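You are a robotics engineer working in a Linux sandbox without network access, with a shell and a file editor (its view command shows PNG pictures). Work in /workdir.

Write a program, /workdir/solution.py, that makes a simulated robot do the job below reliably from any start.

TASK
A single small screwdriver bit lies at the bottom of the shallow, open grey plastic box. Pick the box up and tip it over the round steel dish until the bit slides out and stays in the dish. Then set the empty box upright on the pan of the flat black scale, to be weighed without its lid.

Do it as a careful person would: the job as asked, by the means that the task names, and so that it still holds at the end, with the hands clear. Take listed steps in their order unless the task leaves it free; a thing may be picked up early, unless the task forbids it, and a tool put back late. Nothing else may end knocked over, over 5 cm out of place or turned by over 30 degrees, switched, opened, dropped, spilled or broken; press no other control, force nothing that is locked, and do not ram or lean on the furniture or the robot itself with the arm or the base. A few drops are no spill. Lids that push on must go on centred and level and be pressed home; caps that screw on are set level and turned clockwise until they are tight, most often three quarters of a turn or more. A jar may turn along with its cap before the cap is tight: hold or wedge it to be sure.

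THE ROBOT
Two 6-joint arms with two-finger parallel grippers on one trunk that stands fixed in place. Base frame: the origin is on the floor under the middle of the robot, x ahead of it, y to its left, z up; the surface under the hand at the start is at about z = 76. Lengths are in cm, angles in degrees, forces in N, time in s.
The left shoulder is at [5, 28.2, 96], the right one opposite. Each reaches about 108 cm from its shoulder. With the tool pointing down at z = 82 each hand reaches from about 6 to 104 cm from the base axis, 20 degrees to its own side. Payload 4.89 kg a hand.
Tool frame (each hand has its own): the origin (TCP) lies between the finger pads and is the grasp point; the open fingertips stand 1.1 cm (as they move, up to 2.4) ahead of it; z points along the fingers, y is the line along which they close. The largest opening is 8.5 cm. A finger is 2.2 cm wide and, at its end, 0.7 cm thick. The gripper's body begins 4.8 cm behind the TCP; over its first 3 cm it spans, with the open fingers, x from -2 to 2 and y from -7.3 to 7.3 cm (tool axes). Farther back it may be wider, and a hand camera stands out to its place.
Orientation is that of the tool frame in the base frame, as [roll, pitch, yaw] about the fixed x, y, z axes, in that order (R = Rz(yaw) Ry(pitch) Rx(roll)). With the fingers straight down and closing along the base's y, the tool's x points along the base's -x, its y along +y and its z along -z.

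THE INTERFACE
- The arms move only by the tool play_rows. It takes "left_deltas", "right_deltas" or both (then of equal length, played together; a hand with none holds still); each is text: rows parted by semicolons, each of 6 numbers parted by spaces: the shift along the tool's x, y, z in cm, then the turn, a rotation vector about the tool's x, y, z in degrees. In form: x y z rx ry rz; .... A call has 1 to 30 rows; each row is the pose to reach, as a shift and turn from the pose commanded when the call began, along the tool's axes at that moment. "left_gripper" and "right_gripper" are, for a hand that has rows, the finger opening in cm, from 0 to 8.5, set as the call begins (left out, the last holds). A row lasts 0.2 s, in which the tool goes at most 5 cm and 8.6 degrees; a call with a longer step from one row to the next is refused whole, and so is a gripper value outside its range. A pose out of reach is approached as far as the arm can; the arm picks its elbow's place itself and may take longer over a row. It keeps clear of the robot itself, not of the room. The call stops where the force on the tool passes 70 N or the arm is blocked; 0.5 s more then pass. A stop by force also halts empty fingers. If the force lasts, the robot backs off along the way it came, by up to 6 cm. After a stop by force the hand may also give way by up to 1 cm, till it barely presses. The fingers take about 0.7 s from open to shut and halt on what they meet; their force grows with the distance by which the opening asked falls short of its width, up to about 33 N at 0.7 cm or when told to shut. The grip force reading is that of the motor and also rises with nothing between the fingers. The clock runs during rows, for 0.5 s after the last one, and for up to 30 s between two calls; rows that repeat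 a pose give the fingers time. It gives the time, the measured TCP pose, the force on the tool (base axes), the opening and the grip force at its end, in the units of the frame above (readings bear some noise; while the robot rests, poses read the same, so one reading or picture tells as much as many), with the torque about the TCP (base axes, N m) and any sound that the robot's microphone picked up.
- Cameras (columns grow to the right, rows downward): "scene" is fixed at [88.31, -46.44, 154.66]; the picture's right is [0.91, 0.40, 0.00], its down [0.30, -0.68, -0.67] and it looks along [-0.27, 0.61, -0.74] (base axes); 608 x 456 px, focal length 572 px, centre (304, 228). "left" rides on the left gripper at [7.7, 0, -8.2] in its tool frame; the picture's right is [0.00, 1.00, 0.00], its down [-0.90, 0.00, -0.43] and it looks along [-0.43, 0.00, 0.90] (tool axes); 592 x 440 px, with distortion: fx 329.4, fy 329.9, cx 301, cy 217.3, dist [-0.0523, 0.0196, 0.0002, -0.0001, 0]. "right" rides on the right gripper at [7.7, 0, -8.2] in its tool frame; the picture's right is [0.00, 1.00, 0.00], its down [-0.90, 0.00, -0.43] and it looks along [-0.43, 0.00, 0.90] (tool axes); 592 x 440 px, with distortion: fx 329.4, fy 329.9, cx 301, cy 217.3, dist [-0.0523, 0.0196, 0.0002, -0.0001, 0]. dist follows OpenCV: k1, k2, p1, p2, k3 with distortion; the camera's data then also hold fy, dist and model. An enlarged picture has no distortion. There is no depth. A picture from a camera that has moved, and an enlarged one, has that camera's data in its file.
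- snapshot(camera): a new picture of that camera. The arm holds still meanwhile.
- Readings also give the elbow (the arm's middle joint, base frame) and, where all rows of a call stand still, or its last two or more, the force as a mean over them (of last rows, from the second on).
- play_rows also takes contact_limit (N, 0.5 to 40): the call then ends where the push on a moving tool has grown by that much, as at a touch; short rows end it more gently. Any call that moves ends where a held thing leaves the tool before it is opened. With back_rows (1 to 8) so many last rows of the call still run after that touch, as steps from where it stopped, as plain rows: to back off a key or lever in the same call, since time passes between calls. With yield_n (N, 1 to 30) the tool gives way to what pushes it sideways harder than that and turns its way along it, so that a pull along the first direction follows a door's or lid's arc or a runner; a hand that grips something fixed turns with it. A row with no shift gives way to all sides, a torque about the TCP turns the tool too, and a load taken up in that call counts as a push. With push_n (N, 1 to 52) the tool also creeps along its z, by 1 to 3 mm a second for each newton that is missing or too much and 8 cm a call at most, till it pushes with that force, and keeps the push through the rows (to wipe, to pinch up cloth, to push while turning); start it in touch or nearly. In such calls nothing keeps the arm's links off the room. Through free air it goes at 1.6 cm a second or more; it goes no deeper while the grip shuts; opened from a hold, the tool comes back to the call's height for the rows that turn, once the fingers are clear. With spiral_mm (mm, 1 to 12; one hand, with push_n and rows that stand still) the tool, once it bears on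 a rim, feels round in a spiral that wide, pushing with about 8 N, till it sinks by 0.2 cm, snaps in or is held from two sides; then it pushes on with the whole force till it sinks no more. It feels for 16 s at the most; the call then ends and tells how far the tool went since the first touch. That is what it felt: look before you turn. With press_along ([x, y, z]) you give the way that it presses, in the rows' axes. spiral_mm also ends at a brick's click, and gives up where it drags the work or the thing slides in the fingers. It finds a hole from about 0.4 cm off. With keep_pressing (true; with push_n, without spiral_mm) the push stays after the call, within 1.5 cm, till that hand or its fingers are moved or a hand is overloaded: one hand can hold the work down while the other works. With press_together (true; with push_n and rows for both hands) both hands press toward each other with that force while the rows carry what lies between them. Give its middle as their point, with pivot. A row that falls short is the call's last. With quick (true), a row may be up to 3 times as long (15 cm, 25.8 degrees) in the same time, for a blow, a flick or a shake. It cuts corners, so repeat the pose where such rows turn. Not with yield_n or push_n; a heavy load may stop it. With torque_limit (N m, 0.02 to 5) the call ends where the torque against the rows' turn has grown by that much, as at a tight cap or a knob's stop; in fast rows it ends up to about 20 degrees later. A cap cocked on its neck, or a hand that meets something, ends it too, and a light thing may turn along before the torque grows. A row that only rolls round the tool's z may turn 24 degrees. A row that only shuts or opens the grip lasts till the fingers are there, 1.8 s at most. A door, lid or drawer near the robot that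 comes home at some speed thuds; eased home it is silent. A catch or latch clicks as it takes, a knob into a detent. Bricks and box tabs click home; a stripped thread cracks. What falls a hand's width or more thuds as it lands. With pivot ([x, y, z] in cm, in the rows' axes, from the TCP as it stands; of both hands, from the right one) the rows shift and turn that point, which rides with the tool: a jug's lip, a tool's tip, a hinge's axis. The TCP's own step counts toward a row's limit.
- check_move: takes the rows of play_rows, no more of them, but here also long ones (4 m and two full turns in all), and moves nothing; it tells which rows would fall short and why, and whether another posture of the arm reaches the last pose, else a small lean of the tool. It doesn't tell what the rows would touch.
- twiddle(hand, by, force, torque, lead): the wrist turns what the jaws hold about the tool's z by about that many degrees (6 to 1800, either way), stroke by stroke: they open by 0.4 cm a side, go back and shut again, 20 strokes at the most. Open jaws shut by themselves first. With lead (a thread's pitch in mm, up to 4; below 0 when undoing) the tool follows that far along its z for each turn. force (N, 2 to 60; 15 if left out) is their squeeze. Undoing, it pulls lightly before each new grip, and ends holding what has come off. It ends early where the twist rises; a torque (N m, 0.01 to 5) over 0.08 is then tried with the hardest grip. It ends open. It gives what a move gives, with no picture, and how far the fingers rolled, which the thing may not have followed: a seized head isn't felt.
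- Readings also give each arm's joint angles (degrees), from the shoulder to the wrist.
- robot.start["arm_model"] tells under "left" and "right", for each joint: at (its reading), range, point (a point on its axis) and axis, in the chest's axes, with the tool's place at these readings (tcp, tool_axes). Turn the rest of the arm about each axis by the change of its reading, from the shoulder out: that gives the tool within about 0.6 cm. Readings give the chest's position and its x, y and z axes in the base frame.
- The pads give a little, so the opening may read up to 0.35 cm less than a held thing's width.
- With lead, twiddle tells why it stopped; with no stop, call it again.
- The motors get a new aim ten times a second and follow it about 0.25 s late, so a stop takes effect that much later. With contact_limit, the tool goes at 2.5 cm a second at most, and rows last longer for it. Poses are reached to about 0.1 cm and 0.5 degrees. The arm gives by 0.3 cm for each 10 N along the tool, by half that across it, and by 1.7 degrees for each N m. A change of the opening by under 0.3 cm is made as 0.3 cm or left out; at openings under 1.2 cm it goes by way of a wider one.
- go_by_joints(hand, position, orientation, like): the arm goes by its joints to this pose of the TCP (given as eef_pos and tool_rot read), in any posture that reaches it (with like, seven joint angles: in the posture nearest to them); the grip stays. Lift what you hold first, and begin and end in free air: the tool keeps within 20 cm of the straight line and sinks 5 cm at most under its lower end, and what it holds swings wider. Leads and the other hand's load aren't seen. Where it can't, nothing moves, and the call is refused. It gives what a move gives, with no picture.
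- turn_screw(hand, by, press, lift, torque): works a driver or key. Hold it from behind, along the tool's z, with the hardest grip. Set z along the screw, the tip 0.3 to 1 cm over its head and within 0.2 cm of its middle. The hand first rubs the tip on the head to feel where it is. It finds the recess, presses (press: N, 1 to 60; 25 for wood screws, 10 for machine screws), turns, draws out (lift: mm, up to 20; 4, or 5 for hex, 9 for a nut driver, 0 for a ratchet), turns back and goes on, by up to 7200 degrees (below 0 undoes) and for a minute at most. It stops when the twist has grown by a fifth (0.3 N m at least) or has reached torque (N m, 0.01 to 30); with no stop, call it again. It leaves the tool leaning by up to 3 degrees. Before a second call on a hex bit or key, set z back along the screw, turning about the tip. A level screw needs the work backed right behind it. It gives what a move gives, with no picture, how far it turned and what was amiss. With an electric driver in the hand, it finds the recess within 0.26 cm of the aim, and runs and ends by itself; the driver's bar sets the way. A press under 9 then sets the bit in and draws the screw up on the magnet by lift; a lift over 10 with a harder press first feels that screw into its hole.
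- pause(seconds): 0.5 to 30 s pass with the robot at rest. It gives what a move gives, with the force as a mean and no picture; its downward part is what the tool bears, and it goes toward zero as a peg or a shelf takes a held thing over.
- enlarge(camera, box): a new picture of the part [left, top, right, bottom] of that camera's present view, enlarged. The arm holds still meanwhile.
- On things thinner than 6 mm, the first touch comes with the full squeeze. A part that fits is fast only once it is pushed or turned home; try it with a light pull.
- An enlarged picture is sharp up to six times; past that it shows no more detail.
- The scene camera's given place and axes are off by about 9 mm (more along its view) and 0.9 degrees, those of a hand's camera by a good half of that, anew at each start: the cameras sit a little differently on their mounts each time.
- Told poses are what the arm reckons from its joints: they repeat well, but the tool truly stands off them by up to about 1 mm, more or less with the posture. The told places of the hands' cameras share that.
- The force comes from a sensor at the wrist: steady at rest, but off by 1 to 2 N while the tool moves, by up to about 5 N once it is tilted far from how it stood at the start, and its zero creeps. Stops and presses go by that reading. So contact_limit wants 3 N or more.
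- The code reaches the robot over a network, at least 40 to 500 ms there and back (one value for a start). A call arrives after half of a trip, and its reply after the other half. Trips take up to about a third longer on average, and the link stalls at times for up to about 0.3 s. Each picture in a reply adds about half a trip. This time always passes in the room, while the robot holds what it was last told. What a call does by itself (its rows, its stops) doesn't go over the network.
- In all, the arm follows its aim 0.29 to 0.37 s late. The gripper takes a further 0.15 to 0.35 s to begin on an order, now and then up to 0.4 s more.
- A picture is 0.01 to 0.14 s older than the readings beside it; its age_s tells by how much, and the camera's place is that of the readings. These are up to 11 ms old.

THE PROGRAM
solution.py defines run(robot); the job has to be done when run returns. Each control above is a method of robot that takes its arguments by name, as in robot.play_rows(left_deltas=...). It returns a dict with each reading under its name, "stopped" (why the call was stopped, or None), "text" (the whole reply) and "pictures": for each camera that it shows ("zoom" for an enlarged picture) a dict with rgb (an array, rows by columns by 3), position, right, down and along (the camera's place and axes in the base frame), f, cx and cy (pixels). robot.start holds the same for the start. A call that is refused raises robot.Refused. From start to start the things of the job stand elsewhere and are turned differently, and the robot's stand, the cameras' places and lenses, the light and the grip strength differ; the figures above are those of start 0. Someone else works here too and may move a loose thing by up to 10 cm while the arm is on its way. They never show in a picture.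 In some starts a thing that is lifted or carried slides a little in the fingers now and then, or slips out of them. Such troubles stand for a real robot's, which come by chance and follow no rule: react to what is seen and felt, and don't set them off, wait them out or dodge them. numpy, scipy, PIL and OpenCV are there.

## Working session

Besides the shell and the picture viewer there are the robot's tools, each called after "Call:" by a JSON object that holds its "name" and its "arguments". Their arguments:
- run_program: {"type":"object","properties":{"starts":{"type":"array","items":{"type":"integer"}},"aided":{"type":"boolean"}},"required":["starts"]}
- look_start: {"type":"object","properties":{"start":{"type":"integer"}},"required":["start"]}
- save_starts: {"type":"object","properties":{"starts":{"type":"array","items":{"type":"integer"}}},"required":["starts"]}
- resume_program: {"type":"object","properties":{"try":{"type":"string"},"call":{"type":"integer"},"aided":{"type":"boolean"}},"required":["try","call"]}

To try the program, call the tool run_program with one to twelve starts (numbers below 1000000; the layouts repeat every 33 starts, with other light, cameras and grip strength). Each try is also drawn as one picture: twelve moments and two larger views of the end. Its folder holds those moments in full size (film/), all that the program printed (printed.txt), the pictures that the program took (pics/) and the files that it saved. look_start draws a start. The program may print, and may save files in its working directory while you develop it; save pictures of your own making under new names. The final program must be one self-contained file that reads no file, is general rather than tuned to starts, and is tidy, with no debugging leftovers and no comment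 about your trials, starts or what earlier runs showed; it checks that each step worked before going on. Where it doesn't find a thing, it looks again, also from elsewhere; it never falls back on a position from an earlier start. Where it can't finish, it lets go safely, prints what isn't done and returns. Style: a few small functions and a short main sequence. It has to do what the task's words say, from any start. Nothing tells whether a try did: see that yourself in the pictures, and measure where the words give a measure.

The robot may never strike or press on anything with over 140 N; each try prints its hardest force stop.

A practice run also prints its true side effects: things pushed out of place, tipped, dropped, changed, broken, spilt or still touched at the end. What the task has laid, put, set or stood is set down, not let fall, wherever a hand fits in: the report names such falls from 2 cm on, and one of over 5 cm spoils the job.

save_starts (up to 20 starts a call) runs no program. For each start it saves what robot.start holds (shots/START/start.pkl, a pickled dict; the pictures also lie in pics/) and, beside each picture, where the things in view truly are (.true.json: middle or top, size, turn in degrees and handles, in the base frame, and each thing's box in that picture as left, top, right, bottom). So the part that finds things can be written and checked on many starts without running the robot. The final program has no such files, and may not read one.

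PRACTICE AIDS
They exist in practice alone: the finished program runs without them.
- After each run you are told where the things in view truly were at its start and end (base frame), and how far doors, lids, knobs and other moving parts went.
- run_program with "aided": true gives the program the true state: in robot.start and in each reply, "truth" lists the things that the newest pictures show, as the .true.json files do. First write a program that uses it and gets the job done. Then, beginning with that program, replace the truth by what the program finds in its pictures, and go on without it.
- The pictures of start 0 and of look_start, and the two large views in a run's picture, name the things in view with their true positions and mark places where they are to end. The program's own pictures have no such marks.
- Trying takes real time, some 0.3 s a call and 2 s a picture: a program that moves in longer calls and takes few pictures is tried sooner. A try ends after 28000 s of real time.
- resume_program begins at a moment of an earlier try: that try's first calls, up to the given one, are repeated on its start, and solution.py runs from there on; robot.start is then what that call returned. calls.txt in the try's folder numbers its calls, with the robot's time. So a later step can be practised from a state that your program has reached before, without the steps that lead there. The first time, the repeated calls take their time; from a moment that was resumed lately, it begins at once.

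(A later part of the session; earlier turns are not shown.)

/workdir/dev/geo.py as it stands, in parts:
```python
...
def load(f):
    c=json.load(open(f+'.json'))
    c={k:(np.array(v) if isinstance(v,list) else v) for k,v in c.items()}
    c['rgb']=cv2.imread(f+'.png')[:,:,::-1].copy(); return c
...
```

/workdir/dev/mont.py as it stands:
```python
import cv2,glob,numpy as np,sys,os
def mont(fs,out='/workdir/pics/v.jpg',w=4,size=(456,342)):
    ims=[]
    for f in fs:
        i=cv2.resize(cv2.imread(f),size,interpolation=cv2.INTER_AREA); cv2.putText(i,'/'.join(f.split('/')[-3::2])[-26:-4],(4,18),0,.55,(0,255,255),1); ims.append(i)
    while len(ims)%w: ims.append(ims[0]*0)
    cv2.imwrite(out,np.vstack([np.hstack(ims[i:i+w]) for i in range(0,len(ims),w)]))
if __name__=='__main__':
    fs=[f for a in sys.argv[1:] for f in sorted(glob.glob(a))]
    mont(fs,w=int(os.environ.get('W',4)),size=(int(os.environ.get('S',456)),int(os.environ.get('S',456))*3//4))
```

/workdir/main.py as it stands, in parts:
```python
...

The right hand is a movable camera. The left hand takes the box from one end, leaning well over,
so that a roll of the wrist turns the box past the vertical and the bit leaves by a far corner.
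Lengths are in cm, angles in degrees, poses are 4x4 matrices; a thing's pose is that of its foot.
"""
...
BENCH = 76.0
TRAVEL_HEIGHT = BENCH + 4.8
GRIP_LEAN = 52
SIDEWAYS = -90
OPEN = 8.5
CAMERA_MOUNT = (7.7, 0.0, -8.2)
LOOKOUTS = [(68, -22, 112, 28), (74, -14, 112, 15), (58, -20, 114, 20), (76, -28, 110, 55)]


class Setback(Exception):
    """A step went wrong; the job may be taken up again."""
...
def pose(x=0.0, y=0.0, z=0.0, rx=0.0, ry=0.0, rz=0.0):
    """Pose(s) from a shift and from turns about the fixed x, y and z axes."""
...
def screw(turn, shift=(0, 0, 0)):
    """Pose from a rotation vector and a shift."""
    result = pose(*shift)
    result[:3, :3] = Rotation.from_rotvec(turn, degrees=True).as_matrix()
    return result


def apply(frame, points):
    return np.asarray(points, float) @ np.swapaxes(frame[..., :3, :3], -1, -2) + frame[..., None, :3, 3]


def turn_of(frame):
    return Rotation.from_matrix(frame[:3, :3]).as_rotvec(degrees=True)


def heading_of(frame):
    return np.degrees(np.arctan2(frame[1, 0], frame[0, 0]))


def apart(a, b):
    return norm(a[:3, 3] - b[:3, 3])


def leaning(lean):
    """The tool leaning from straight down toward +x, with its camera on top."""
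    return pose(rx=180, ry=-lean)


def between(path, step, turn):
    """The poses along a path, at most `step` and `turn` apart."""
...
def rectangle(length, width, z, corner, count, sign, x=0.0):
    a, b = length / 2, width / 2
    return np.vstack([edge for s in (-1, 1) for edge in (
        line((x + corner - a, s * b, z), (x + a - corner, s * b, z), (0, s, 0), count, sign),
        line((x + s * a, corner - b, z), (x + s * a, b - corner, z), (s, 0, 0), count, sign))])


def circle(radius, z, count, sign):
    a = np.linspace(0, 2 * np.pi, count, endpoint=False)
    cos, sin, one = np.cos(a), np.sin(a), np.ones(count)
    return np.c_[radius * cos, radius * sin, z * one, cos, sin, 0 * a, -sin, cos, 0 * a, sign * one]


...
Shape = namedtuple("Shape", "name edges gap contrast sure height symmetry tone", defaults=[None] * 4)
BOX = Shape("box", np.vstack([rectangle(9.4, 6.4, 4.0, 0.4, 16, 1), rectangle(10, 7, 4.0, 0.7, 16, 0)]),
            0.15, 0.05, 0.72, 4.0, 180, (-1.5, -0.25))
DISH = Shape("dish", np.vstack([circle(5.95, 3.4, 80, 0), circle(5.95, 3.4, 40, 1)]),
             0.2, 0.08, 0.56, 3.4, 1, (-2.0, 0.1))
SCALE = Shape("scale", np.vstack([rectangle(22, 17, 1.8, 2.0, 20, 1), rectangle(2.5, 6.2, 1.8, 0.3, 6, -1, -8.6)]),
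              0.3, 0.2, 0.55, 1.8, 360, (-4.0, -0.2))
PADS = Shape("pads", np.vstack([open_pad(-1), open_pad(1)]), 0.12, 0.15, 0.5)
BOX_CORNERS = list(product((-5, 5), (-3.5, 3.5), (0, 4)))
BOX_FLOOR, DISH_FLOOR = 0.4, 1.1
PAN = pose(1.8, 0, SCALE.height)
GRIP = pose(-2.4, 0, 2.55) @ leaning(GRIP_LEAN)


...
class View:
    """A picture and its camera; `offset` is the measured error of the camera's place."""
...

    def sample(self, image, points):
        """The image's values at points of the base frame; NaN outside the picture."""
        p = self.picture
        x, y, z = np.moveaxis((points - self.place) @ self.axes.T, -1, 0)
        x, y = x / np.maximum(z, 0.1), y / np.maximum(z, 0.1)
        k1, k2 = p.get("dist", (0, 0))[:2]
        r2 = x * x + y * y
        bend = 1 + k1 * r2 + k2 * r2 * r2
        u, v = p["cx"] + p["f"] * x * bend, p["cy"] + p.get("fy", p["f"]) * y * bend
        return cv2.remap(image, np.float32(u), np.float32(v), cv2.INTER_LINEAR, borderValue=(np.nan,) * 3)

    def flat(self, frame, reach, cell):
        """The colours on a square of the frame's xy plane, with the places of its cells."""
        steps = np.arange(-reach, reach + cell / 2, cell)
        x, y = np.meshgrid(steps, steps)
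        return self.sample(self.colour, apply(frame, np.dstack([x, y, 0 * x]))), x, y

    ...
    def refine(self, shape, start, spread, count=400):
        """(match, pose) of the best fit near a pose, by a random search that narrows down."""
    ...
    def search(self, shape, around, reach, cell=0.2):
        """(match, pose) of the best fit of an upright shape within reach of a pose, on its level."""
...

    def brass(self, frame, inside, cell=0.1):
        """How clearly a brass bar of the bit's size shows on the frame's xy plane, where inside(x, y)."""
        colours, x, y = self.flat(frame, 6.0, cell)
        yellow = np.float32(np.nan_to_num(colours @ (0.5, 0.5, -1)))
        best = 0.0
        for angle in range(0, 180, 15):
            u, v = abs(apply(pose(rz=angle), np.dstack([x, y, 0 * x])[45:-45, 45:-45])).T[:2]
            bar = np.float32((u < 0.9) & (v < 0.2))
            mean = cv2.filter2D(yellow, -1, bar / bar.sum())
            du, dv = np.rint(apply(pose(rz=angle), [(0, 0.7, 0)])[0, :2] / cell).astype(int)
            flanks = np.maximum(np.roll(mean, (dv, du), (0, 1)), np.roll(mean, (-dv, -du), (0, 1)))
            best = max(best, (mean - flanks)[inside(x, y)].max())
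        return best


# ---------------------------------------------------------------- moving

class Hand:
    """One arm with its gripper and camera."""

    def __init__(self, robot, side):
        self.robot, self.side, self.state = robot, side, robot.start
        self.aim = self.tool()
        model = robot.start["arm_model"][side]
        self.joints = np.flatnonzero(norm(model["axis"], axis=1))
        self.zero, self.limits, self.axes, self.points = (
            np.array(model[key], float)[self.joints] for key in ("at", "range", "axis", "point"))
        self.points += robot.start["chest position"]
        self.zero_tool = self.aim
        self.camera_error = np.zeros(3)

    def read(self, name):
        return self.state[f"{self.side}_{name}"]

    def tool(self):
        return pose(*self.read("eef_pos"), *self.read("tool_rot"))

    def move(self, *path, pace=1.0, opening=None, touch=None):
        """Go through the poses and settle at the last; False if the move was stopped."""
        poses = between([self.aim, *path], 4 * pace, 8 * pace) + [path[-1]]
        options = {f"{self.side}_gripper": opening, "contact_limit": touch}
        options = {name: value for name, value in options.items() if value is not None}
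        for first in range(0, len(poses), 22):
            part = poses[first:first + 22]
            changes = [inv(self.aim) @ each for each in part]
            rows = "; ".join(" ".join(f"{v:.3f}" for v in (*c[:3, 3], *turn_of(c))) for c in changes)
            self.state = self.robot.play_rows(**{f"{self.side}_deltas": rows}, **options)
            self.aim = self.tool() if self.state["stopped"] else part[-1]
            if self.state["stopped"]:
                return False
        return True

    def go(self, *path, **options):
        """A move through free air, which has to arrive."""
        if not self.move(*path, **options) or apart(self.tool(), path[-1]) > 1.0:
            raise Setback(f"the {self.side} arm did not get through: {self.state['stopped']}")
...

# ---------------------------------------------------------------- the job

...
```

```bash
cd /workdir && cp main.py dev/main_v1.py && python3 - <<'E'
s=open('main.py').read()
head=s[:s.index('# ---------------------------------------------------------------- the job')]

head=head.replace('''The right hand is a movable camera. The left hand takes the box from one end, leaning well over,
so that a roll of the wrist turns the box past the vertical and the bit leaves by a far corner.
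''','''The left hand takes the box from one end, leaning well over, so that a roll of the wrist turns the
box past the vertical and the bit leaves by a far corner. The right hand is a spare camera.
''')
head=head.replace('''TRAVEL_HEIGHT = BENCH + 4.8
''','''TRAVEL_HEIGHT = BENCH + 6.2
''').replace('''LOOKOUTS = [(68, -22, 112, 28), (74, -14, 112, 15), (58, -20, 114, 20), (76, -28, 110, 55)]
''','''ATTEMPTS = 10
''')
head=head.replace('''BOX = Shape("box", np.vstack([rectangle(9.4, 6.4, 4.0, 0.4, 16, 1), rectangle(10, 7, 4.0, 0.7, 16, 0)]),
            0.15, 0.05, 0.72, 4.0, 180, (-1.5, -0.25))
''','''BOX = Shape("box", np.vstack([rectangle(9.4, 6.4, 3.8, 0.4, 16, 1), rectangle(10, 7, 3.8, 0.7, 16, 0)]),
            0.15, 0.05, 0.72, 3.8, 180, (-1.5, -0.25))
HELD_BOX = BOX._replace(edges=np.vstack([BOX.edges, rectangle(9.3, 6.3, 0.45, 0.3, 12, 0)]), sure=0.4)
''')
head=head.replace('''GRIP = pose(-2.4, 0, 2.55) @ leaning(GRIP_LEAN)
''','''GRIP = pose(-2.3, 0, 2.5) @ leaning(GRIP_LEAN)
PINCHES = [pose(rz=side) @ pose(3.35 if side % 180 else 4.85, 0, 4.0, rz=turn) @ leaning(lean)
           for side, turn, lean in product((0, 90, 180, 270), (-90, 90), (0, -20, 20, -45, 45))]
LOOKOUT = pose(80, 22, 104, rz=SIDEWAYS) @ leaning(45)
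SPARE_LOOKOUTS = [pose(x, y, z, rz=180 + facing) @ leaning(0)
                  for x, y, z, facing in ((68, -22, 112, 28), (74, -14, 112, 15), (58, -20, 114, 20))]
''')
a=head.index('    def brass(self'); b=head.index('# ---------------------------------------------------------------- moving')
head=head[:a]+'''    def shows_bit(self, floor, inside):
        """Whether a narrow patch of brass colour shows on a floor, where inside(x, y) holds."""
        colours, x, y = self.flat(floor @ pose(z=0.3), 6.0, 0.1)
        yellow = np.log(np.exp(np.nan_to_num(colours)) + 30) @ np.float32([0.5, 0.5, -1])
        patches = cv2.morphologyEx(cv2.GaussianBlur(yellow, (0, 0), 1.5), cv2.MORPH_TOPHAT, np.ones((11, 11)))
        note("bit", patches[inside(x, y)].max())
        return patches[inside(x, y)].max() > 0.05


'''+head[b:]
a=head.index('# ---------------------------------------------------------------- moving')
head=head[:a]
rest='''# ---------------------------------------------------------------- moving

class Hand:
    """One arm with its gripper and camera; `held` is the pose of the box in the tool's frame."""

    def __init__(self, robot, side):
        self.robot, self.side, self.state = robot, side, robot.start
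        self.aim = self.rest = self.tool()
        model = robot.start["arm_model"][side]
        self.joints = np.flatnonzero(norm(model["axis"], axis=1))
        self.zero, self.limits, self.axes, self.points = (
            np.array(model[key], float)[self.joints] for key in ("at", "range", "axis", "point"))
        self.points += robot.start["chest position"]
        self.held, self.opening, self.width = None, OPEN, 0.0
        start_view = View(robot.start["pictures"][side], 0.0)
        score, pads = start_view.refine(PADS, self.rest, (0.5, 0.5, 0.7, 0, 0, 0), 3000)
        self.camera_error = -(inv(self.rest) @ pads)[:3, 3] * (score > PADS.sure)
        note("calibrate", side, score, self.camera_error)

    def read(self, name):
        return self.state[f"{self.side}_{name}"]

    def tool(self):
        return pose(*self.read("eef_pos"), *self.read("tool_rot"))

    def look(self, **enlarge):
        reply = (self.robot.enlarge if enlarge else self.robot.snapshot)(camera=self.side, **enlarge)
        return View(reply["pictures"]["zoom" if enlarge else self.side], self.aim[:3, :3] @ self.camera_error)

    def play(self, poses, **options):
        changes = [inv(self.aim) @ each for each in poses]
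        rows = "; ".join(" ".join(f"{v:.3f}" for v in (*c[:3, 3], *turn_of(c))) for c in changes)
        self.state = self.robot.play_rows(**{f"{self.side}_deltas": rows}, **options)
        stopped = self.state["stopped"]
        self.aim = self.tool() if stopped else poses[-1]
        if "left the tool" in str(stopped) or self.read("width") < self.width - 0.8:
            self.held = None
        return not stopped

    def move(self, *path, pace=1.0, **options):
        """Go through the poses and settle at the last; False if the move was stopped."""
        poses = between([self.aim, *path], 4 * pace, 8 * pace) + [path[-1]]
        return all(self.play(poses[first:first + 28], **options) for first in range(0, len(poses), 28))

    def go(self, *path, **options):
        """A move through free air, which has to arrive."""
        if not self.move(*path, **options) or apart(self.tool(), path[-1]) > 1.0:
            raise Setback(f"a move was cut short: {self.state['stopped']}")

    def set_opening(self, opening):
        self.play([self.aim] * 4, **{f"{self.side}_gripper": opening})

    def links(self, angles):
        """The tool's pose and each joint's point and axis at these joint angles."""
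        frame, points, axes = np.eye(4), [], []
        for point, axis, angle in zip(self.points, self.axes, angles - self.zero):
            points.append(apply(frame, [point])[0])
            axes.append(frame[:3, :3] @ axis)
            frame = frame @ screw(axis * angle, point) @ pose(*-point)
        return frame @ self.rest, np.array(points), np.array(axes)

    def can_follow(self, *path):
        """Whether the arm can follow a path with room at its joints and with its wrist clear of the bench."""
        angles = np.array(self.read("joint angles"))[self.joints]
        for goal in between([self.aim, *path], 5, 10):
            for _ in range(4):
                tool, points, axes = self.links(angles)
                miss = np.r_[goal[:3, 3] - tool[:3, 3], turn_of(goal @ inv(tool))]
                slopes = np.c_[np.radians(np.cross(axes, tool[:3, 3] - points)), axes].T
                angles = angles + np.clip(np.linalg.lstsq(slopes, miss, rcond=None)[0], -20, 20)
            cramped = (abs(angles - self.limits.T).min() < 3 or abs(angles - self.limits.mean(1)).max() > 172
                       or angles[2] < 22 or abs(angles[4]) < 15)
            if cramped or norm(miss) > 0.5 or points[3, 2] < BENCH + 10.3:
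                return False
        return True

    def holding(self, *boxes):
        """The tool's poses that put the held box at these poses."""
        return [box @ inv(self.held) for box in boxes]

    def take(self, box, hold, opening):
        """Slide the open fingers in to a hold on the box and shut them."""
        self.opening = opening
        if not self.move(box @ hold, pace=0.35, contact_limit=6):
            raise Setback("the fingers met something")
        self.set_opening(0)
        self.held, self.width = inv(hold), self.read("width")

    def lower(self, box):
        """Lower the held box until it bears on what is under it, and let go."""
        self.move(*self.holding(pose(z=-1.0) @ box), pace=0.07, contact_limit=4)
        note("touch", self.state["stopped"] is not None, self.held is not None and (self.aim @ self.held)[:3, 3])
        self.withdraw()

    def withdraw(self):
        """Draw back and up. Fingers that have lost the box stay shut, so as not to catch in it."""
        if self.held is not None or self.read("width") > 1.0:
            self.held = None
            self.set_opening(self.opening)
        back = self.aim @ pose(z=-6)
        above = pose(z=max(0, BENCH + 22 - back[2, 3])) @ back
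        self.move(back, above, above @ pose(rz=-90 * (above[2, 0] < -0.5)), pace=0.7)


def upright(place, heading, height=None):
    x, y, z = place[:3, 3]
    return pose(x, y, z if height is None else height, rz=heading)


def hoisted(box, height=TRAVEL_HEIGHT):
    """The box's pose, shifted up or down until its lowest corner is at a height."""
    return pose(z=height - apply(box, BOX_CORNERS)[:, 2].min()) @ box


def carrying(box, goal):
    """The box's poses on its way up and across to above a goal."""
    return [hoisted(each) for each in [box] + between([box, goal], 8, 16)]


def tipping(dish, heading, last_lean):
    """The box's poses as it rolls over, with its pouring corner just above the middle of the dish."""
    poses = []
    for roll in (0, 25, 50, 70, 90, 110, 130, 150, 170):
        lean = np.interp(roll, (0, 140), (GRIP_LEAN, last_lean))
        box = pose(rz=heading) @ leaning(lean) @ pose(rz=roll) @ inv(GRIP)
        x, y, _ = dish[:3, 3] - apply(box, [(4.6, -3.0, 6.0)])[0]
        lowest = np.interp(roll, (50, 130), (TRAVEL_HEIGHT, BENCH + DISH.height + 1.1 + (last_lean - 70) / 3))
        poses.append(hoisted(pose(x, y) @ box, lowest))
    return poses


def room_for(tool, opening, dish):
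    """How far the fingers keep from the dish's wall and from the bench."""
    fingers = apply(tool, [(x, s * (opening / 2 + out), z) for x, s in product((-1.1, 1.1), (-1, 1))
                           for out, z in ((0, 2.0), (0.7, 2.0), (0.8, 0), (1.0, -2.4), (3.0, -4.8))])
    x, y, z = (fingers - dish[:3, 3]).T
    return np.minimum(np.hypot(np.hypot(x, y) - 5.9, np.maximum(z - DISH.height, 0)), z + 1.0).min()


# ---------------------------------------------------------------- the job

class Job:
    def __init__(self, robot):
        self.hand, self.eye = Hand(robot, "left"), Hand(robot, "right")
        self.places = {}
        self.home = None
        self.emptied = False

    def spot(self, shape, view):
        """Look for a thing in a view, first near its last place. A weak match can only confirm that."""
        last = self.places.get(shape.name)
        for around, reach in [(last, 3)] * (last is not None) + [(view.middle(), 35)]:
            score, place = view.search(shape, pose(*around[:3, 3]), reach)
            note("spot", shape.name, reach, score, place[:3, 3], heading_of(place))
            if score > shape.sure or around is last and score > 0.6 * shape.sure and apart(place, last) < 1.2:
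                self.places[shape.name] = place
                return True
        return False

    def locate(self, shape):
        """Where a thing is now. If the left camera does not show it, the right one looks from elsewhere."""
        found = self.spot(shape, self.hand.look())
        for lookout in SPARE_LOOKOUTS:
            if not found:
                self.eye.move(lookout)
                found = self.spot(shape, self.eye.look())
                self.eye.move(self.eye.rest)
        if not found:
            raise Setback(f"the {shape.name} was not found")
        return self.places[shape.name]

    def survey(self):
        self.hand.go(LOOKOUT, left_gripper=OPEN)
        self.places.pop("box", None)
        for shape in (DISH, SCALE, BOX):
            self.locate(shape)
        if self.home is None:
            self.home = upright(self.places["box"], SIDEWAYS, BENCH)

    def check_grip(self):
        """Measure how the box sits in the fingers; returns how far it is from the intended hold."""
        hand = self.hand
        if hand.held is None:
            raise Setback("the box slipped out")
        view, expected = hand.look(), hand.aim @ hand.held
        score, seen = max(view.refine(HELD_BOX, expected, (0.3, 0.1, 0.3, 0.4, 1, 0.4)),
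                          view.refine(HELD_BOX, expected, (1.2, 0.1, 1.5, 0.3, 3, 0.3), 6000), key=lambda fit: fit[0])
        note("grip", score, (GRIP @ inv(hand.aim) @ seen)[:3, 3], turn_of(GRIP @ inv(hand.aim) @ seen), hand.read("width"))
        if score < HELD_BOX.sure or not 6.4 < hand.read("width") < 7.5:
            raise Setback("the box does not sit right in the fingers")
        hand.held = inv(hand.aim) @ seen
        return norm((GRIP @ hand.held)[:3, 3])

    def demand_grip(self):
        if self.check_grip() > 1.4:
            raise Setback("the box slid in the fingers")

    def pick_up(self):
        hand = self.hand
        box = self.places["box"]
        box = upright(box, heading_of(box) % 180 - 180)
        for standoff in (pose(-3, 0, 15) @ GRIP, GRIP @ pose(z=-7)):
            hand.go(box @ standoff)
            seen = self.locate(BOX)
            if apart(seen, box) > 2.0:
                raise Setback("the box has moved")
            box = upright(seen, heading_of(seen) % 180 - 180)
        hand.take(box, GRIP, OPEN)
        self.demand_grip()
        for height in (box[2, 3] + 2.0, TRAVEL_HEIGHT):
            hand.go(*hand.holding(upright(box, heading_of(box), height)), pace=0.6)
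            self.demand_grip()

    def carry(self, place, headings):
        """Carry the box to above a place, at the first heading that the arm can manage; returns its pose there."""
        hand = self.hand
        for heading in headings:
            goal = upright(place, heading)
            path = hand.holding(*carrying(hand.aim @ hand.held, goal))
            if hand.can_follow(*path, *hand.holding(goal)):
                hand.go(*path, pace=0.8)
                return goal
        raise Setback("the place for the box is out of reach")

    def arrive_over_dish(self, last_lean):
        """Bring the box over the dish, following it if it is moved; returns the poses for tipping."""
        hand = self.hand
        for _ in range(3):
            dish = self.places["dish"]
            ways = (tipping(dish, heading, last_lean) for heading in range(-70, -5, 8))
            boxes = next((way for way in ways if hand.can_follow(*hand.holding(*way))), None)
            if boxes is None:
                raise Setback("the dish is out of reach")
            hand.go(*hand.holding(boxes[0]), pace=0.8)
            self.demand_grip()
            if apart(self.locate(DISH), dish) < 1.5:
                return tipping(self.places["dish"], heading_of(boxes[0]), last_lean)
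        raise Setback("the dish keeps moving")

    def pour(self):
        hand = self.hand
        for last_lean in (70, 75, 80):
            boxes = self.arrive_over_dish(last_lean)
            hand.go(*hand.holding(*boxes[1:4]), pace=0.9)
            self.check_grip()
            hand.go(*hand.holding(*boxes[4:], *boxes[-1:] * 3), pace=0.55)
            hand.go(*hand.holding(*boxes[-2::-1]))
            self.check_grip()
            floor = hand.aim @ hand.held @ pose(z=BOX_FLOOR)
            if not hand.look().shows_bit(floor, lambda x, y: (abs(x) < 4.4) & (abs(y) < 2.9)):
                self.emptied = True
                return
        raise Setback("the bit stays in the box")

    def weigh(self):
        for _ in range(3):
            pan = self.places["scale"] @ PAN
            box = self.carry(pan, range(SIDEWAYS, -40, 10))
            self.check_grip()
            if apart(self.locate(SCALE) @ PAN, pan) < 1.2:
                self.places["box"] = box
                return self.hand.lower(box)
        raise Setback("the scale keeps moving")

    def inspect(self):
        box, pan = self.locate(BOX), self.locate(SCALE) @ PAN
        note("off the pan's middle", apart(box, pan))
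        if abs(apply(inv(pan) @ box, BOX_CORNERS)[:, :2]).max() > 7.0:
            raise Setback("the box is not on the pan")
        floor = self.locate(DISH) @ pose(z=DISH_FLOOR)
        view = self.hand.look(box=self.hand.look().window(floor, 9))
        if not view.shows_bit(floor, lambda x, y: np.hypot(x, y) < 4.5):
            print("Not done: the box is empty and on the scale, but the bit is not seen in the dish.")

    def let_go(self):
        """After a setback: put a box that is still held back where it was found, and clear the hand."""
        hand = self.hand
        try:
            if hand.held is not None:
                return hand.lower(self.carry(self.home, (SIDEWAYS, -SIDEWAYS)))
        except Setback as setback:
            print(f"Setback: {setback}.")
            if hand.held is not None:
                return hand.lower(hoisted(hand.aim @ hand.held, BENCH))
        hand.withdraw()


def note(*values):
    pass


def run(robot):
    job = Job(robot)
    for _ in range(ATTEMPTS):
        try:
            job.survey()
            job.pick_up()
            if not job.emptied:
                job.pour()
            job.weigh()
            job.inspect()
            return
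        except (Setback, robot.Refused) as setback:
            print(f"Setback: {setback}.")
            job.let_go()
    print("Not done: the box is not on the scale" + ("." if job.emptied else ", and the bit is not tipped out."))
'''
head=head.replace('''    def sample(self, image, points):
        """The image's values at points of the base frame; NaN outside the picture."""
        p = self.picture
''','''    def pixels(self, points):
        p = self.picture
''').replace('''        u, v = p["cx"] + p["f"] * x * bend, p["cy"] + p.get("fy", p["f"]) * y * bend
        return cv2.remap(image, np.float32(u), np.float32(v), cv2.INTER_LINEAR, borderValue=(np.nan,) * 3)
''','''        return np.float32([p["cx"] + p["f"] * x * bend, p["cy"] + p.get("fy", p["f"]) * y * bend])

    def sample(self, image, points):
        """The image's values at points of the base frame; NaN outside the picture."""
        return cv2.remap(image, *self.pixels(points), cv2.INTER_LINEAR, borderValue=(np.nan,) * 3)

    def middle(self):
        """The place on the bench that the camera points at."""
        return pose(*self.place + self.axes[2] * (BENCH - self.place[2]) / self.axes[2, 2])

    def window(self, place, reach):
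        """Left, top, right and bottom of the picture's part around a place."""
        pixels = self.pixels(apply(place, circle(reach, 0, 12, 0)[:, :3]))
        return np.clip([pixels.min(1), pixels.max(1)], 0, self.grey.shape[::-1]).astype(int).ravel().tolist()
''').replace('''CAMERA_MOUNT = (7.7, 0.0, -8.2)
''','')
open('main.py','w').write(head+rest)

w=open('dev/wrap.py').read()
w+='''
'''
open('dev/wrap.py','w').write(w)
E
python3 -c "import main" && python3 - <<'E'
import pickle,numpy as np
st=pickle.load(open('/workdir/shots/0/start.pkl','rb'));print(st['arm_model']['left']['range'],st['arm_model']['left']['at'],list(st['pictures']))
L=pickle.load(open('/workdir/runs/008_start19/log.pkl','rb'));print(L[-1][4]['grey project box'])
E
cat main.py dev/wrap.py > solution.py
```

```text
[[-170.0, 170.0], [-95.0, 112.0], [0.0, 0.0], [2.0, 164.0], [-66.0, 273.0], [-170.0, 170.0], [-175.0, 175.0]] [4.35, 1.3, 0.0, 95.96, 97.28, 89.95, 4.29] ['scene', 'right', 'left']
{'name': 'grey project box', 'centre': [81.5, -5.9, 78.0], 'size': [10.0, 7.0, 4.0], 'yaw': -94.0, 'tilt': 0, 'foot_top_z': [76.0, 80.0]}
```

Call:
{"name": "run_program", "arguments": {"starts": [12,16,19], "aided": true}}

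```text
start 12: the program ran to its end; ended at 116 s after 56 calls; force stops 0; side effects: none; picture: runs/009_start12/film.png
truly, at the start (base frame, cm): grey project box middle [83.0, -4.0, 78.0], turned -90.0 degrees; steel parts dish middle [100.0, 0.0, 77.7], turned -90.0 degrees; parts scale pan top [89.8, 14.5, 77.8], turned -90.0 degrees; screen cleaner bottle trigger middle [54.0, -2.9, 94.0], turned to -0.0 degrees (shut 0.0, open 20.0); lid middle [55.0, 7.0, 88.7], turned -90.0 degrees; screen cleaner bottle middle [54.0, -6.0, 87.2], turned -90.0 degrees; rinsing glass middle [58.0, 17.0, 80.6], turned -90.0 degrees; alcohol bottle middle [55.0, 7.0, 82.6], turned -90.0 degrees; project box lid middle [60.0, -40.0, 76.5], turned -90.0 degrees; fan rotor middle [82.0, -18.0, 77.4], turned to -0.0 degrees (shut 0.0, open 360.0); computer fan middle [82.2, -18.0, 77.3], turned -100.0 degrees; usb stick middle [80.0, -29.0, 76.4], turned -60.0 degrees; parts scale tare button middle [79.4, 9.0, 77.9], slid to -0.0 (shut 0.0, open 0.2); screwdriver bit middle [83.0, -4.0, 76.7], turned -90.0 degrees
truly, at the end (base frame, cm): grey project box middle [89.8, 14.8, 79.8], turned -90.0 degrees; steel parts dish middle [100.0, 0.0, 77.7], turned -90.0 degrees; parts scale pan top [89.8, 14.5, 77.8], turned -90.0 degrees; screen cleaner bottle trigger middle [54.0, -2.9, 94.0], turned to -0.0 degrees (shut 0.0, open 20.0); parts scale middle [88.0, 14.5, 76.9], turned -90.0 degrees; screen cleaner bottle middle [54.0, -6.0, 87.2], turned -90.0 degrees; parts scale tare button middle [79.4, 9.0, 77.9], slid to -0.0 (shut 0.0, open 0.2); marker pen middle [105.0, 14.0, 76.9], turned -80.0 degrees; screwdriver bit middle [97.2, 2.3,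 77.4], turned -116.0 degrees; lid middle [55.0, 7.0, 88.7], turned -90.0 degrees; second left parts cabinet drawer middle [121.3, 16.5, 93.5], slid to 0.0 (shut 0.0, open 12.5); third left parts cabinet drawer middle [121.3, 16.5, 86.2], slid to 0.0 (shut 0.0, open 12.5); second second parts cabinet drawer middle [121.3, 6.8, 93.5], slid to 0.0 (shut 0.0, open 12.5); alcohol bottle middle [55.0, 7.0, 82.6], turned -90.0 degrees; third second parts cabinet drawer middle [121.3, 6.8, 86.2], slid to 0.0 (shut 0.0, open 12.5); bottom left parts cabinet drawer middle [121.3, 16.5, 78.9], slid to 0.0 (shut 0.0, open 12.5)
truly, parts that move: screen cleaner bottle trigger turns from 0 (shut) to 20 (open) degrees: -0 at the start, -0 to -0 on the way, -0 at the end; fan rotor turns from 0 (shut) to 360 (open) degrees: -0 at the start, -0 to -0 on the way, -0 at the end; parts scale tare button slides from 0 (shut) to 2 (open) mm: -0 at the start, -0 to -0 on the way, -0 at the end; second left parts cabinet drawer slides from 0 (shut) to 125 (open) mm: 0 at the start, 0 to 0 on the way, 0 at the end; third second parts cabinet drawer slides from 0 (shut) to 125 (open) mm: 0 at the start, 0 to 0 on the way, 0 at the end; bottom second parts cabinet drawer slides from 0 (shut) to 125 (open) mm: 0 at the start, 0 to 0 on the way, 0 at the end; third left parts cabinet drawer slides from 0 (shut) to 125 (open) mm: 0 at the start, 0 to 0 on the way, 0 at the end; third third parts cabinet drawer slides from 0 (shut) to 125 (open) mm: 0 at the start, 0 to 0 on the way, 0 at the end
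Setback: the box slid in the fingers.

start 16: the program ran to its end; ended at 72 s after 36 calls; force stops 0; side effects: none; picture: runs/009_start16/film.png
truly, at the start (base frame, cm): grey project box middle [73.0, -14.0, 78.0], turned -90.0 degrees; steel parts dish middle [90.0, -10.0, 77.7], turned -90.0 degrees; parts scale pan top [79.8, 4.5, 77.8], turned -90.0 degrees; screen cleaner bottle trigger middle [44.0, -12.9, 94.0], turned to -0.0 degrees (shut 0.0, open 20.0); lid middle [45.0, -3.0, 88.7], turned -90.0 degrees; screen cleaner bottle middle [44.0, -16.0, 87.2], turned -90.0 degrees; rinsing glass middle [48.0, 7.0, 80.6], turned -90.0 degrees; parts scale tare button middle [69.4, -1.0, 77.9], slid to -0.0 (shut 0.0, open 0.2); alcohol bottle middle [45.0, -3.0, 82.6], turned -90.0 degrees; parts scale middle [78.0, 4.5, 76.9], turned -90.0 degrees; fan rotor middle [72.0, -28.0, 77.4], turned to -0.0 degrees (shut 0.0, open 360.0); computer fan middle [72.2, -28.0, 77.3], turned -100.0 degrees
truly, at the end (base frame, cm): grey project box middle [79.4, 5.3, 79.8], turned -89.0 degrees; steel parts dish middle [90.0, -10.0, 77.7], turned -90.0 degrees; parts scale pan top [79.8, 4.5, 77.8], turned -90.0 degrees; parts scale middle [78.0, 4.5, 76.9], turned -90.0 degrees; screen cleaner bottle trigger middle [44.0, -12.9, 94.0], turned to -0.0 degrees (shut 0.0, open 20.0); parts scale tare button middle [69.4, -1.0, 77.9], slid to -0.0 (shut 0.0, open 0.2); marker pen middle [95.0, 4.0, 76.9], turned -80.0 degrees; second left parts cabinet drawer middle [111.3, 6.5, 93.5], slid to 0.0 (shut 0.0, open 12.5); screwdriver bit middle [88.6, -11.1, 77.4], turned 166.0 degrees; screen cleaner bottle middle [44.0, -16.0,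 87.2], turned -90.0 degrees; third left parts cabinet drawer middle [111.3, 6.5, 86.2], slid to 0.0 (shut 0.0, open 12.5); lid middle [45.0, -3.0, 88.7], turned -90.0 degrees; top second parts cabinet drawer middle [111.3, -3.2, 100.8], slid to 0.0 (shut 0.0, open 12.5); second second parts cabinet drawer middle [111.3, -3.2, 93.5], slid to 0.0 (shut 0.0, open 12.5); rinsing glass middle [48.0, 7.0, 80.6], turned -90.0 degrees; third second parts cabinet drawer middle [111.3, -3.2, 86.2], slid to 0.0 (shut 0.0, open 12.5)
truly, parts that move: screen cleaner bottle trigger turns from 0 (shut) to 20 (open) degrees: -0 at the start, -0 to -0 on the way, -0 at the end; parts scale tare button slides from 0 (shut) to 2 (open) mm: -0 at the start, -0 to -0 on the way, -0 at the end; fan rotor turns from 0 (shut) to 360 (open) degrees: -0 at the start, -0 to -0 on the way, -0 at the end; second left parts cabinet drawer slides from 0 (shut) to 125 (open) mm: 0 at the start, 0 to 0 on the way, 0 at the end; third left parts cabinet drawer slides from 0 (shut) to 125 (open) mm: 0 at the start, 0 to 0 on the way, 0 at the end; top white drawer unit drawer slides from 0 (shut) to 475 (open) mm: 0 at the start, 0 to 0 on the way, 0 at the end; top second parts cabinet drawer slides from 0 (shut) to 125 (open) mm: 0 at the start, 0 to 0 on the way, 0 at the end; second second parts cabinet drawer slides from 0 (shut) to 125 (open) mm: 0 at the start, 0 to 0 on the way, 0 at the end

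start 19: the program ran to its end; ended at 71 s after 42 calls; force stops 0; side effects: none; picture: runs/009_start19/film.png
truly, at the start (base frame, cm): grey project box middle [73.0, -9.0, 78.0], turned -90.0 degrees; steel parts dish middle [90.0, -5.0, 77.7], turned -90.0 degrees; parts scale pan top [79.8, 9.5, 77.8], turned -90.0 degrees; screen cleaner bottle middle [44.0, -11.0, 87.2], turned -90.0 degrees; fan rotor middle [72.0, -23.0, 77.4], turned to -0.0 degrees (shut 0.0, open 360.0); usb stick middle [70.0, -34.0, 76.4], turned -60.0 degrees; computer fan middle [72.2, -23.0, 77.3], turned -100.0 degrees; lid middle [45.0, 2.0, 88.7], turned -90.0 degrees; project box lid middle [50.0, -45.0, 76.5], turned -90.0 degrees; rinsing glass middle [48.0, 12.0, 80.6], turned -90.0 degrees; screwdriver bit middle [73.0, -9.0, 76.7], turned -90.0 degrees; repair board middle [84.0, -23.0, 76.9], turned -82.0 degrees; soldering station plug middle [77.0, -52.0, 79.3], turned 0.0 degrees; flux brush middle [81.0, -16.3, 76.8], turned 0.0 degrees; alcohol bottle middle [45.0, 2.0, 82.6], turned -90.0 degrees
truly, at the end (base frame, cm): grey project box middle [79.7, 9.2, 79.8], turned -89.0 degrees; steel parts dish middle [90.0, -5.0, 77.7], turned -90.0 degrees; parts scale pan top [79.8, 9.5, 77.8], turned -90.0 degrees; parts scale middle [78.0, 9.5, 76.9], turned -90.0 degrees; parts scale tare button middle [69.4, 4.0, 77.9], slid to -0.0 (shut 0.0, open 0.2); marker pen middle [95.0, 9.0, 76.9], turned -80.0 degrees; screwdriver bit middle [87.8, -5.3, 77.4], turned 86.0 degrees; top left parts cabinet drawer middle [111.3, 11.5, 100.8], slid to 0.0 (shut 0.0, open 12.5); second left parts cabinet drawer middle [111.3, 11.5, 93.5],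 slid to 0.0 (shut 0.0, open 12.5); screen cleaner bottle middle [44.0, -11.0, 87.2], turned -90.0 degrees; fan rotor middle [72.0, -23.0, 77.4], turned to -0.0 degrees (shut 0.0, open 360.0); third left parts cabinet drawer middle [111.3, 11.5, 86.2], slid to 0.0 (shut 0.0, open 12.5); usb stick middle [70.0, -34.0, 76.4], turned -60.0 degrees; computer fan middle [72.2, -23.0, 77.3], turned -100.0 degrees; top second parts cabinet drawer middle [111.3, 1.8, 100.8], slid to 0.0 (shut 0.0, open 12.5); second second parts cabinet drawer middle [111.3, 1.8, 93.5], slid to 0.0 (shut 0.0, open 12.5)
truly, parts that move: fan rotor turns from 0 (shut) to 360 (open) degrees: -0 at the start, -0 to -0 on the way, -0 at the end; top left parts cabinet drawer slides from 0 (shut) to 125 (open) mm: 0 at the start, 0 to 0 on the way, 0 at the end; parts scale tare button slides from 0 (shut) to 2 (open) mm: -0 at the start, -0 to -0 on the way, -0 at the end; second left parts cabinet drawer slides from 0 (shut) to 125 (open) mm: 0 at the start, 0 to 0 on the way, 0 at the end; top second parts cabinet drawer slides from 0 (shut) to 125 (open) mm: 0 at the start, 0 to 0 on the way, 0 at the end; third left parts cabinet drawer slides from 0 (shut) to 125 (open) mm: 0 at the start, 0 to 0 on the way, 0 at the end; second second parts cabinet drawer slides from 0 (shut) to 125 (open) mm: 0 at the start, 0 to 0 on the way, 0 at the end; third second parts cabinet drawer slides from 0 (shut) to 125 (open) mm: 0 at the start, 0 to 0 on the way, 0 at the end
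```

```bash
cd /workdir && cut -c1-130 runs/009_start12/trace.txt; grep -E "TRUE|spot (dish|scale)|bit|touch" runs/009_start1[69]/trace.txt -h | cut -c1-130
```

```text
calibrate left 0.72 [-0.12  0.33  0.74]
calibrate right 0.78 [-0.42  0.05  0.4 ]
spot dish 35 0.69 [99.85 -0.37 76.  ] -6.93
spot scale 35 0.7 [87.92 14.45 76.  ] -0.19
spot box 35 0.83 [82.7  -4.21 76.  ] 88.77
spot box 3 0.92 [83.07 -4.24 76.  ] 89.14
spot box 3 0.89 [82.9  -4.22 76.  ] 88.61
   TRUE held [-0.08  0.07 -0.09] 0
grip 0.73 [ 0.16 -0.02 -0.03] [0.47 2.47 0.58] 7.07
   TRUE held [-0.17 -0.03 -2.08] 0
grip 0.82 [-0.08 -0.1  -1.89] [ 0.49  5.46 -0.56] 7.01
   TRUE held [-0.25 -0.01 -2.42] 1
   stopped: stopped in row 23 (left hand): the force on the tool changed by as much as was asked; the 
touch True [82.75 -4.25 76.52]
spot dish 3 0.7 [99.79 -0.38 76.  ] 0.27
spot scale 3 0.68 [87.9 14.5 76. ] -0.1
spot box 35 0.88 [82.49 -4.16 76.  ] 89.28
spot box 3 0.93 [82.89 -4.16 76.  ] 89.43
spot box 3 0.88 [82.73 -4.19 76.  ] 88.66
   TRUE held [-0.07  0.   -0.02] 0
grip 0.76 [ 0.28 -0.1  -0.05] [0.2  1.5  0.43] 7.01
grip 0.82 [ 0.25 -0.05 -0.04] [ 0.5   1.51 -0.05] 7.01
grip 0.84 [ 0.29 -0.1  -0.05] [-0.26  1.16 -0.02] 7.01
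grip 0.76 [ 0.17 -0.   -0.21] [0.4  1.45 0.46] 7.01
spot dish 3 0.36 [ 1.0016e+02 -2.0000e-02  7.6000e+01] -2.24
   TRUE held [ 0.03 -0.03 -0.45] 58
grip 0.82 [ 0.03  0.01 -0.39] [ 0.94  5.   -0.74] 7.01
   TRUE held [ 0.09 -0.02 -0.87] 1
grip 0.81 [ 0.1  -0.01 -0.9 ] [ 0.7   5.73 -0.36] 7.01
bit 0.01
grip 0.88 [ 0.16 -0.12 -0.84] [ 0.27  6.07 -0.46] 7.01
spot scale 3 0.28 [87.99 14.52 76.  ] 0.4
spot scale 35 0.28 [87.99 14.5  76.  ] 0.33
spot scale 3 0.45 [87.91 14.2  76.  ] -1.59
   stopped: stopped in row 19 (left hand): the force on the tool changed by as much as was asked; the 
touch True [89.68 14.48 77.87]
spot box 3 0.95 [89.78 14.58 77.8 ] 89.32
spot scale 3 0.57 [88.07 14.66 76.  ] -0.21
off the pan's middle 0.11
spot dish 3 0.63 [99.99 -0.22 76.  ] -2.23
bit 0.09
spot dish 35 0.69 [89.37 -9.73 76.  ] 0.0
spot scale 35 0.69 [77.55  4.94 76.  ] 0.11
   TRUE held [-0.15  0.07 -0.01] 0
spot dish 3 0.38 [ 89.82 -10.31  76.  ] -4.04
   TRUE held [ 0.42 -0.05 -0.17] 2
bit 0.0
spot scale 3 0.51 [77.72  4.35 76.  ] -0.06
touch True [79.3   4.94 77.95]
spot scale 3 0.7 [77.61  4.76 76.  ] 0.8
spot dish 3 0.69 [89.52 -9.82 76.  ] -1.9
bit 0.11
spot dish 35 0.65 [89.77 -5.63 76.  ] -3.19
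spot scale 35 0.54 [77.85  9.45 76.  ] -0.26
spot scale 35 0.78 [77.79  9.01 76.  ] -0.35
   TRUE held [-0.12  0.03 -0.  ] 0
spot dish 3 0.33 [90.03 -5.45 76.  ] -1.8
spot dish 35 0.35 [93.03 -6.13 76.  ] 0.32
spot dish 3 0.72 [89.96 -5.18 76.  ] 3.38
   TRUE held [-0.07  0.03 -0.32] 58
bit 0.01
spot scale 3 0.39 [77.86  9.2  76.  ] -0.71
touch True [79.55  8.97 77.88]
spot scale 3 0.56 [77.82  9.44 76.  ] -0.27
spot dish 3 0.63 [89.48 -5.33 76.  ] -2.66
bit 0.07
```

```bash
cd /workdir && W=4 S=400 python3 dev/mont.py 'runs/009_start16/pics/0[0-9][0-9]_[lz]*.png'
```

```text
(no output)
```

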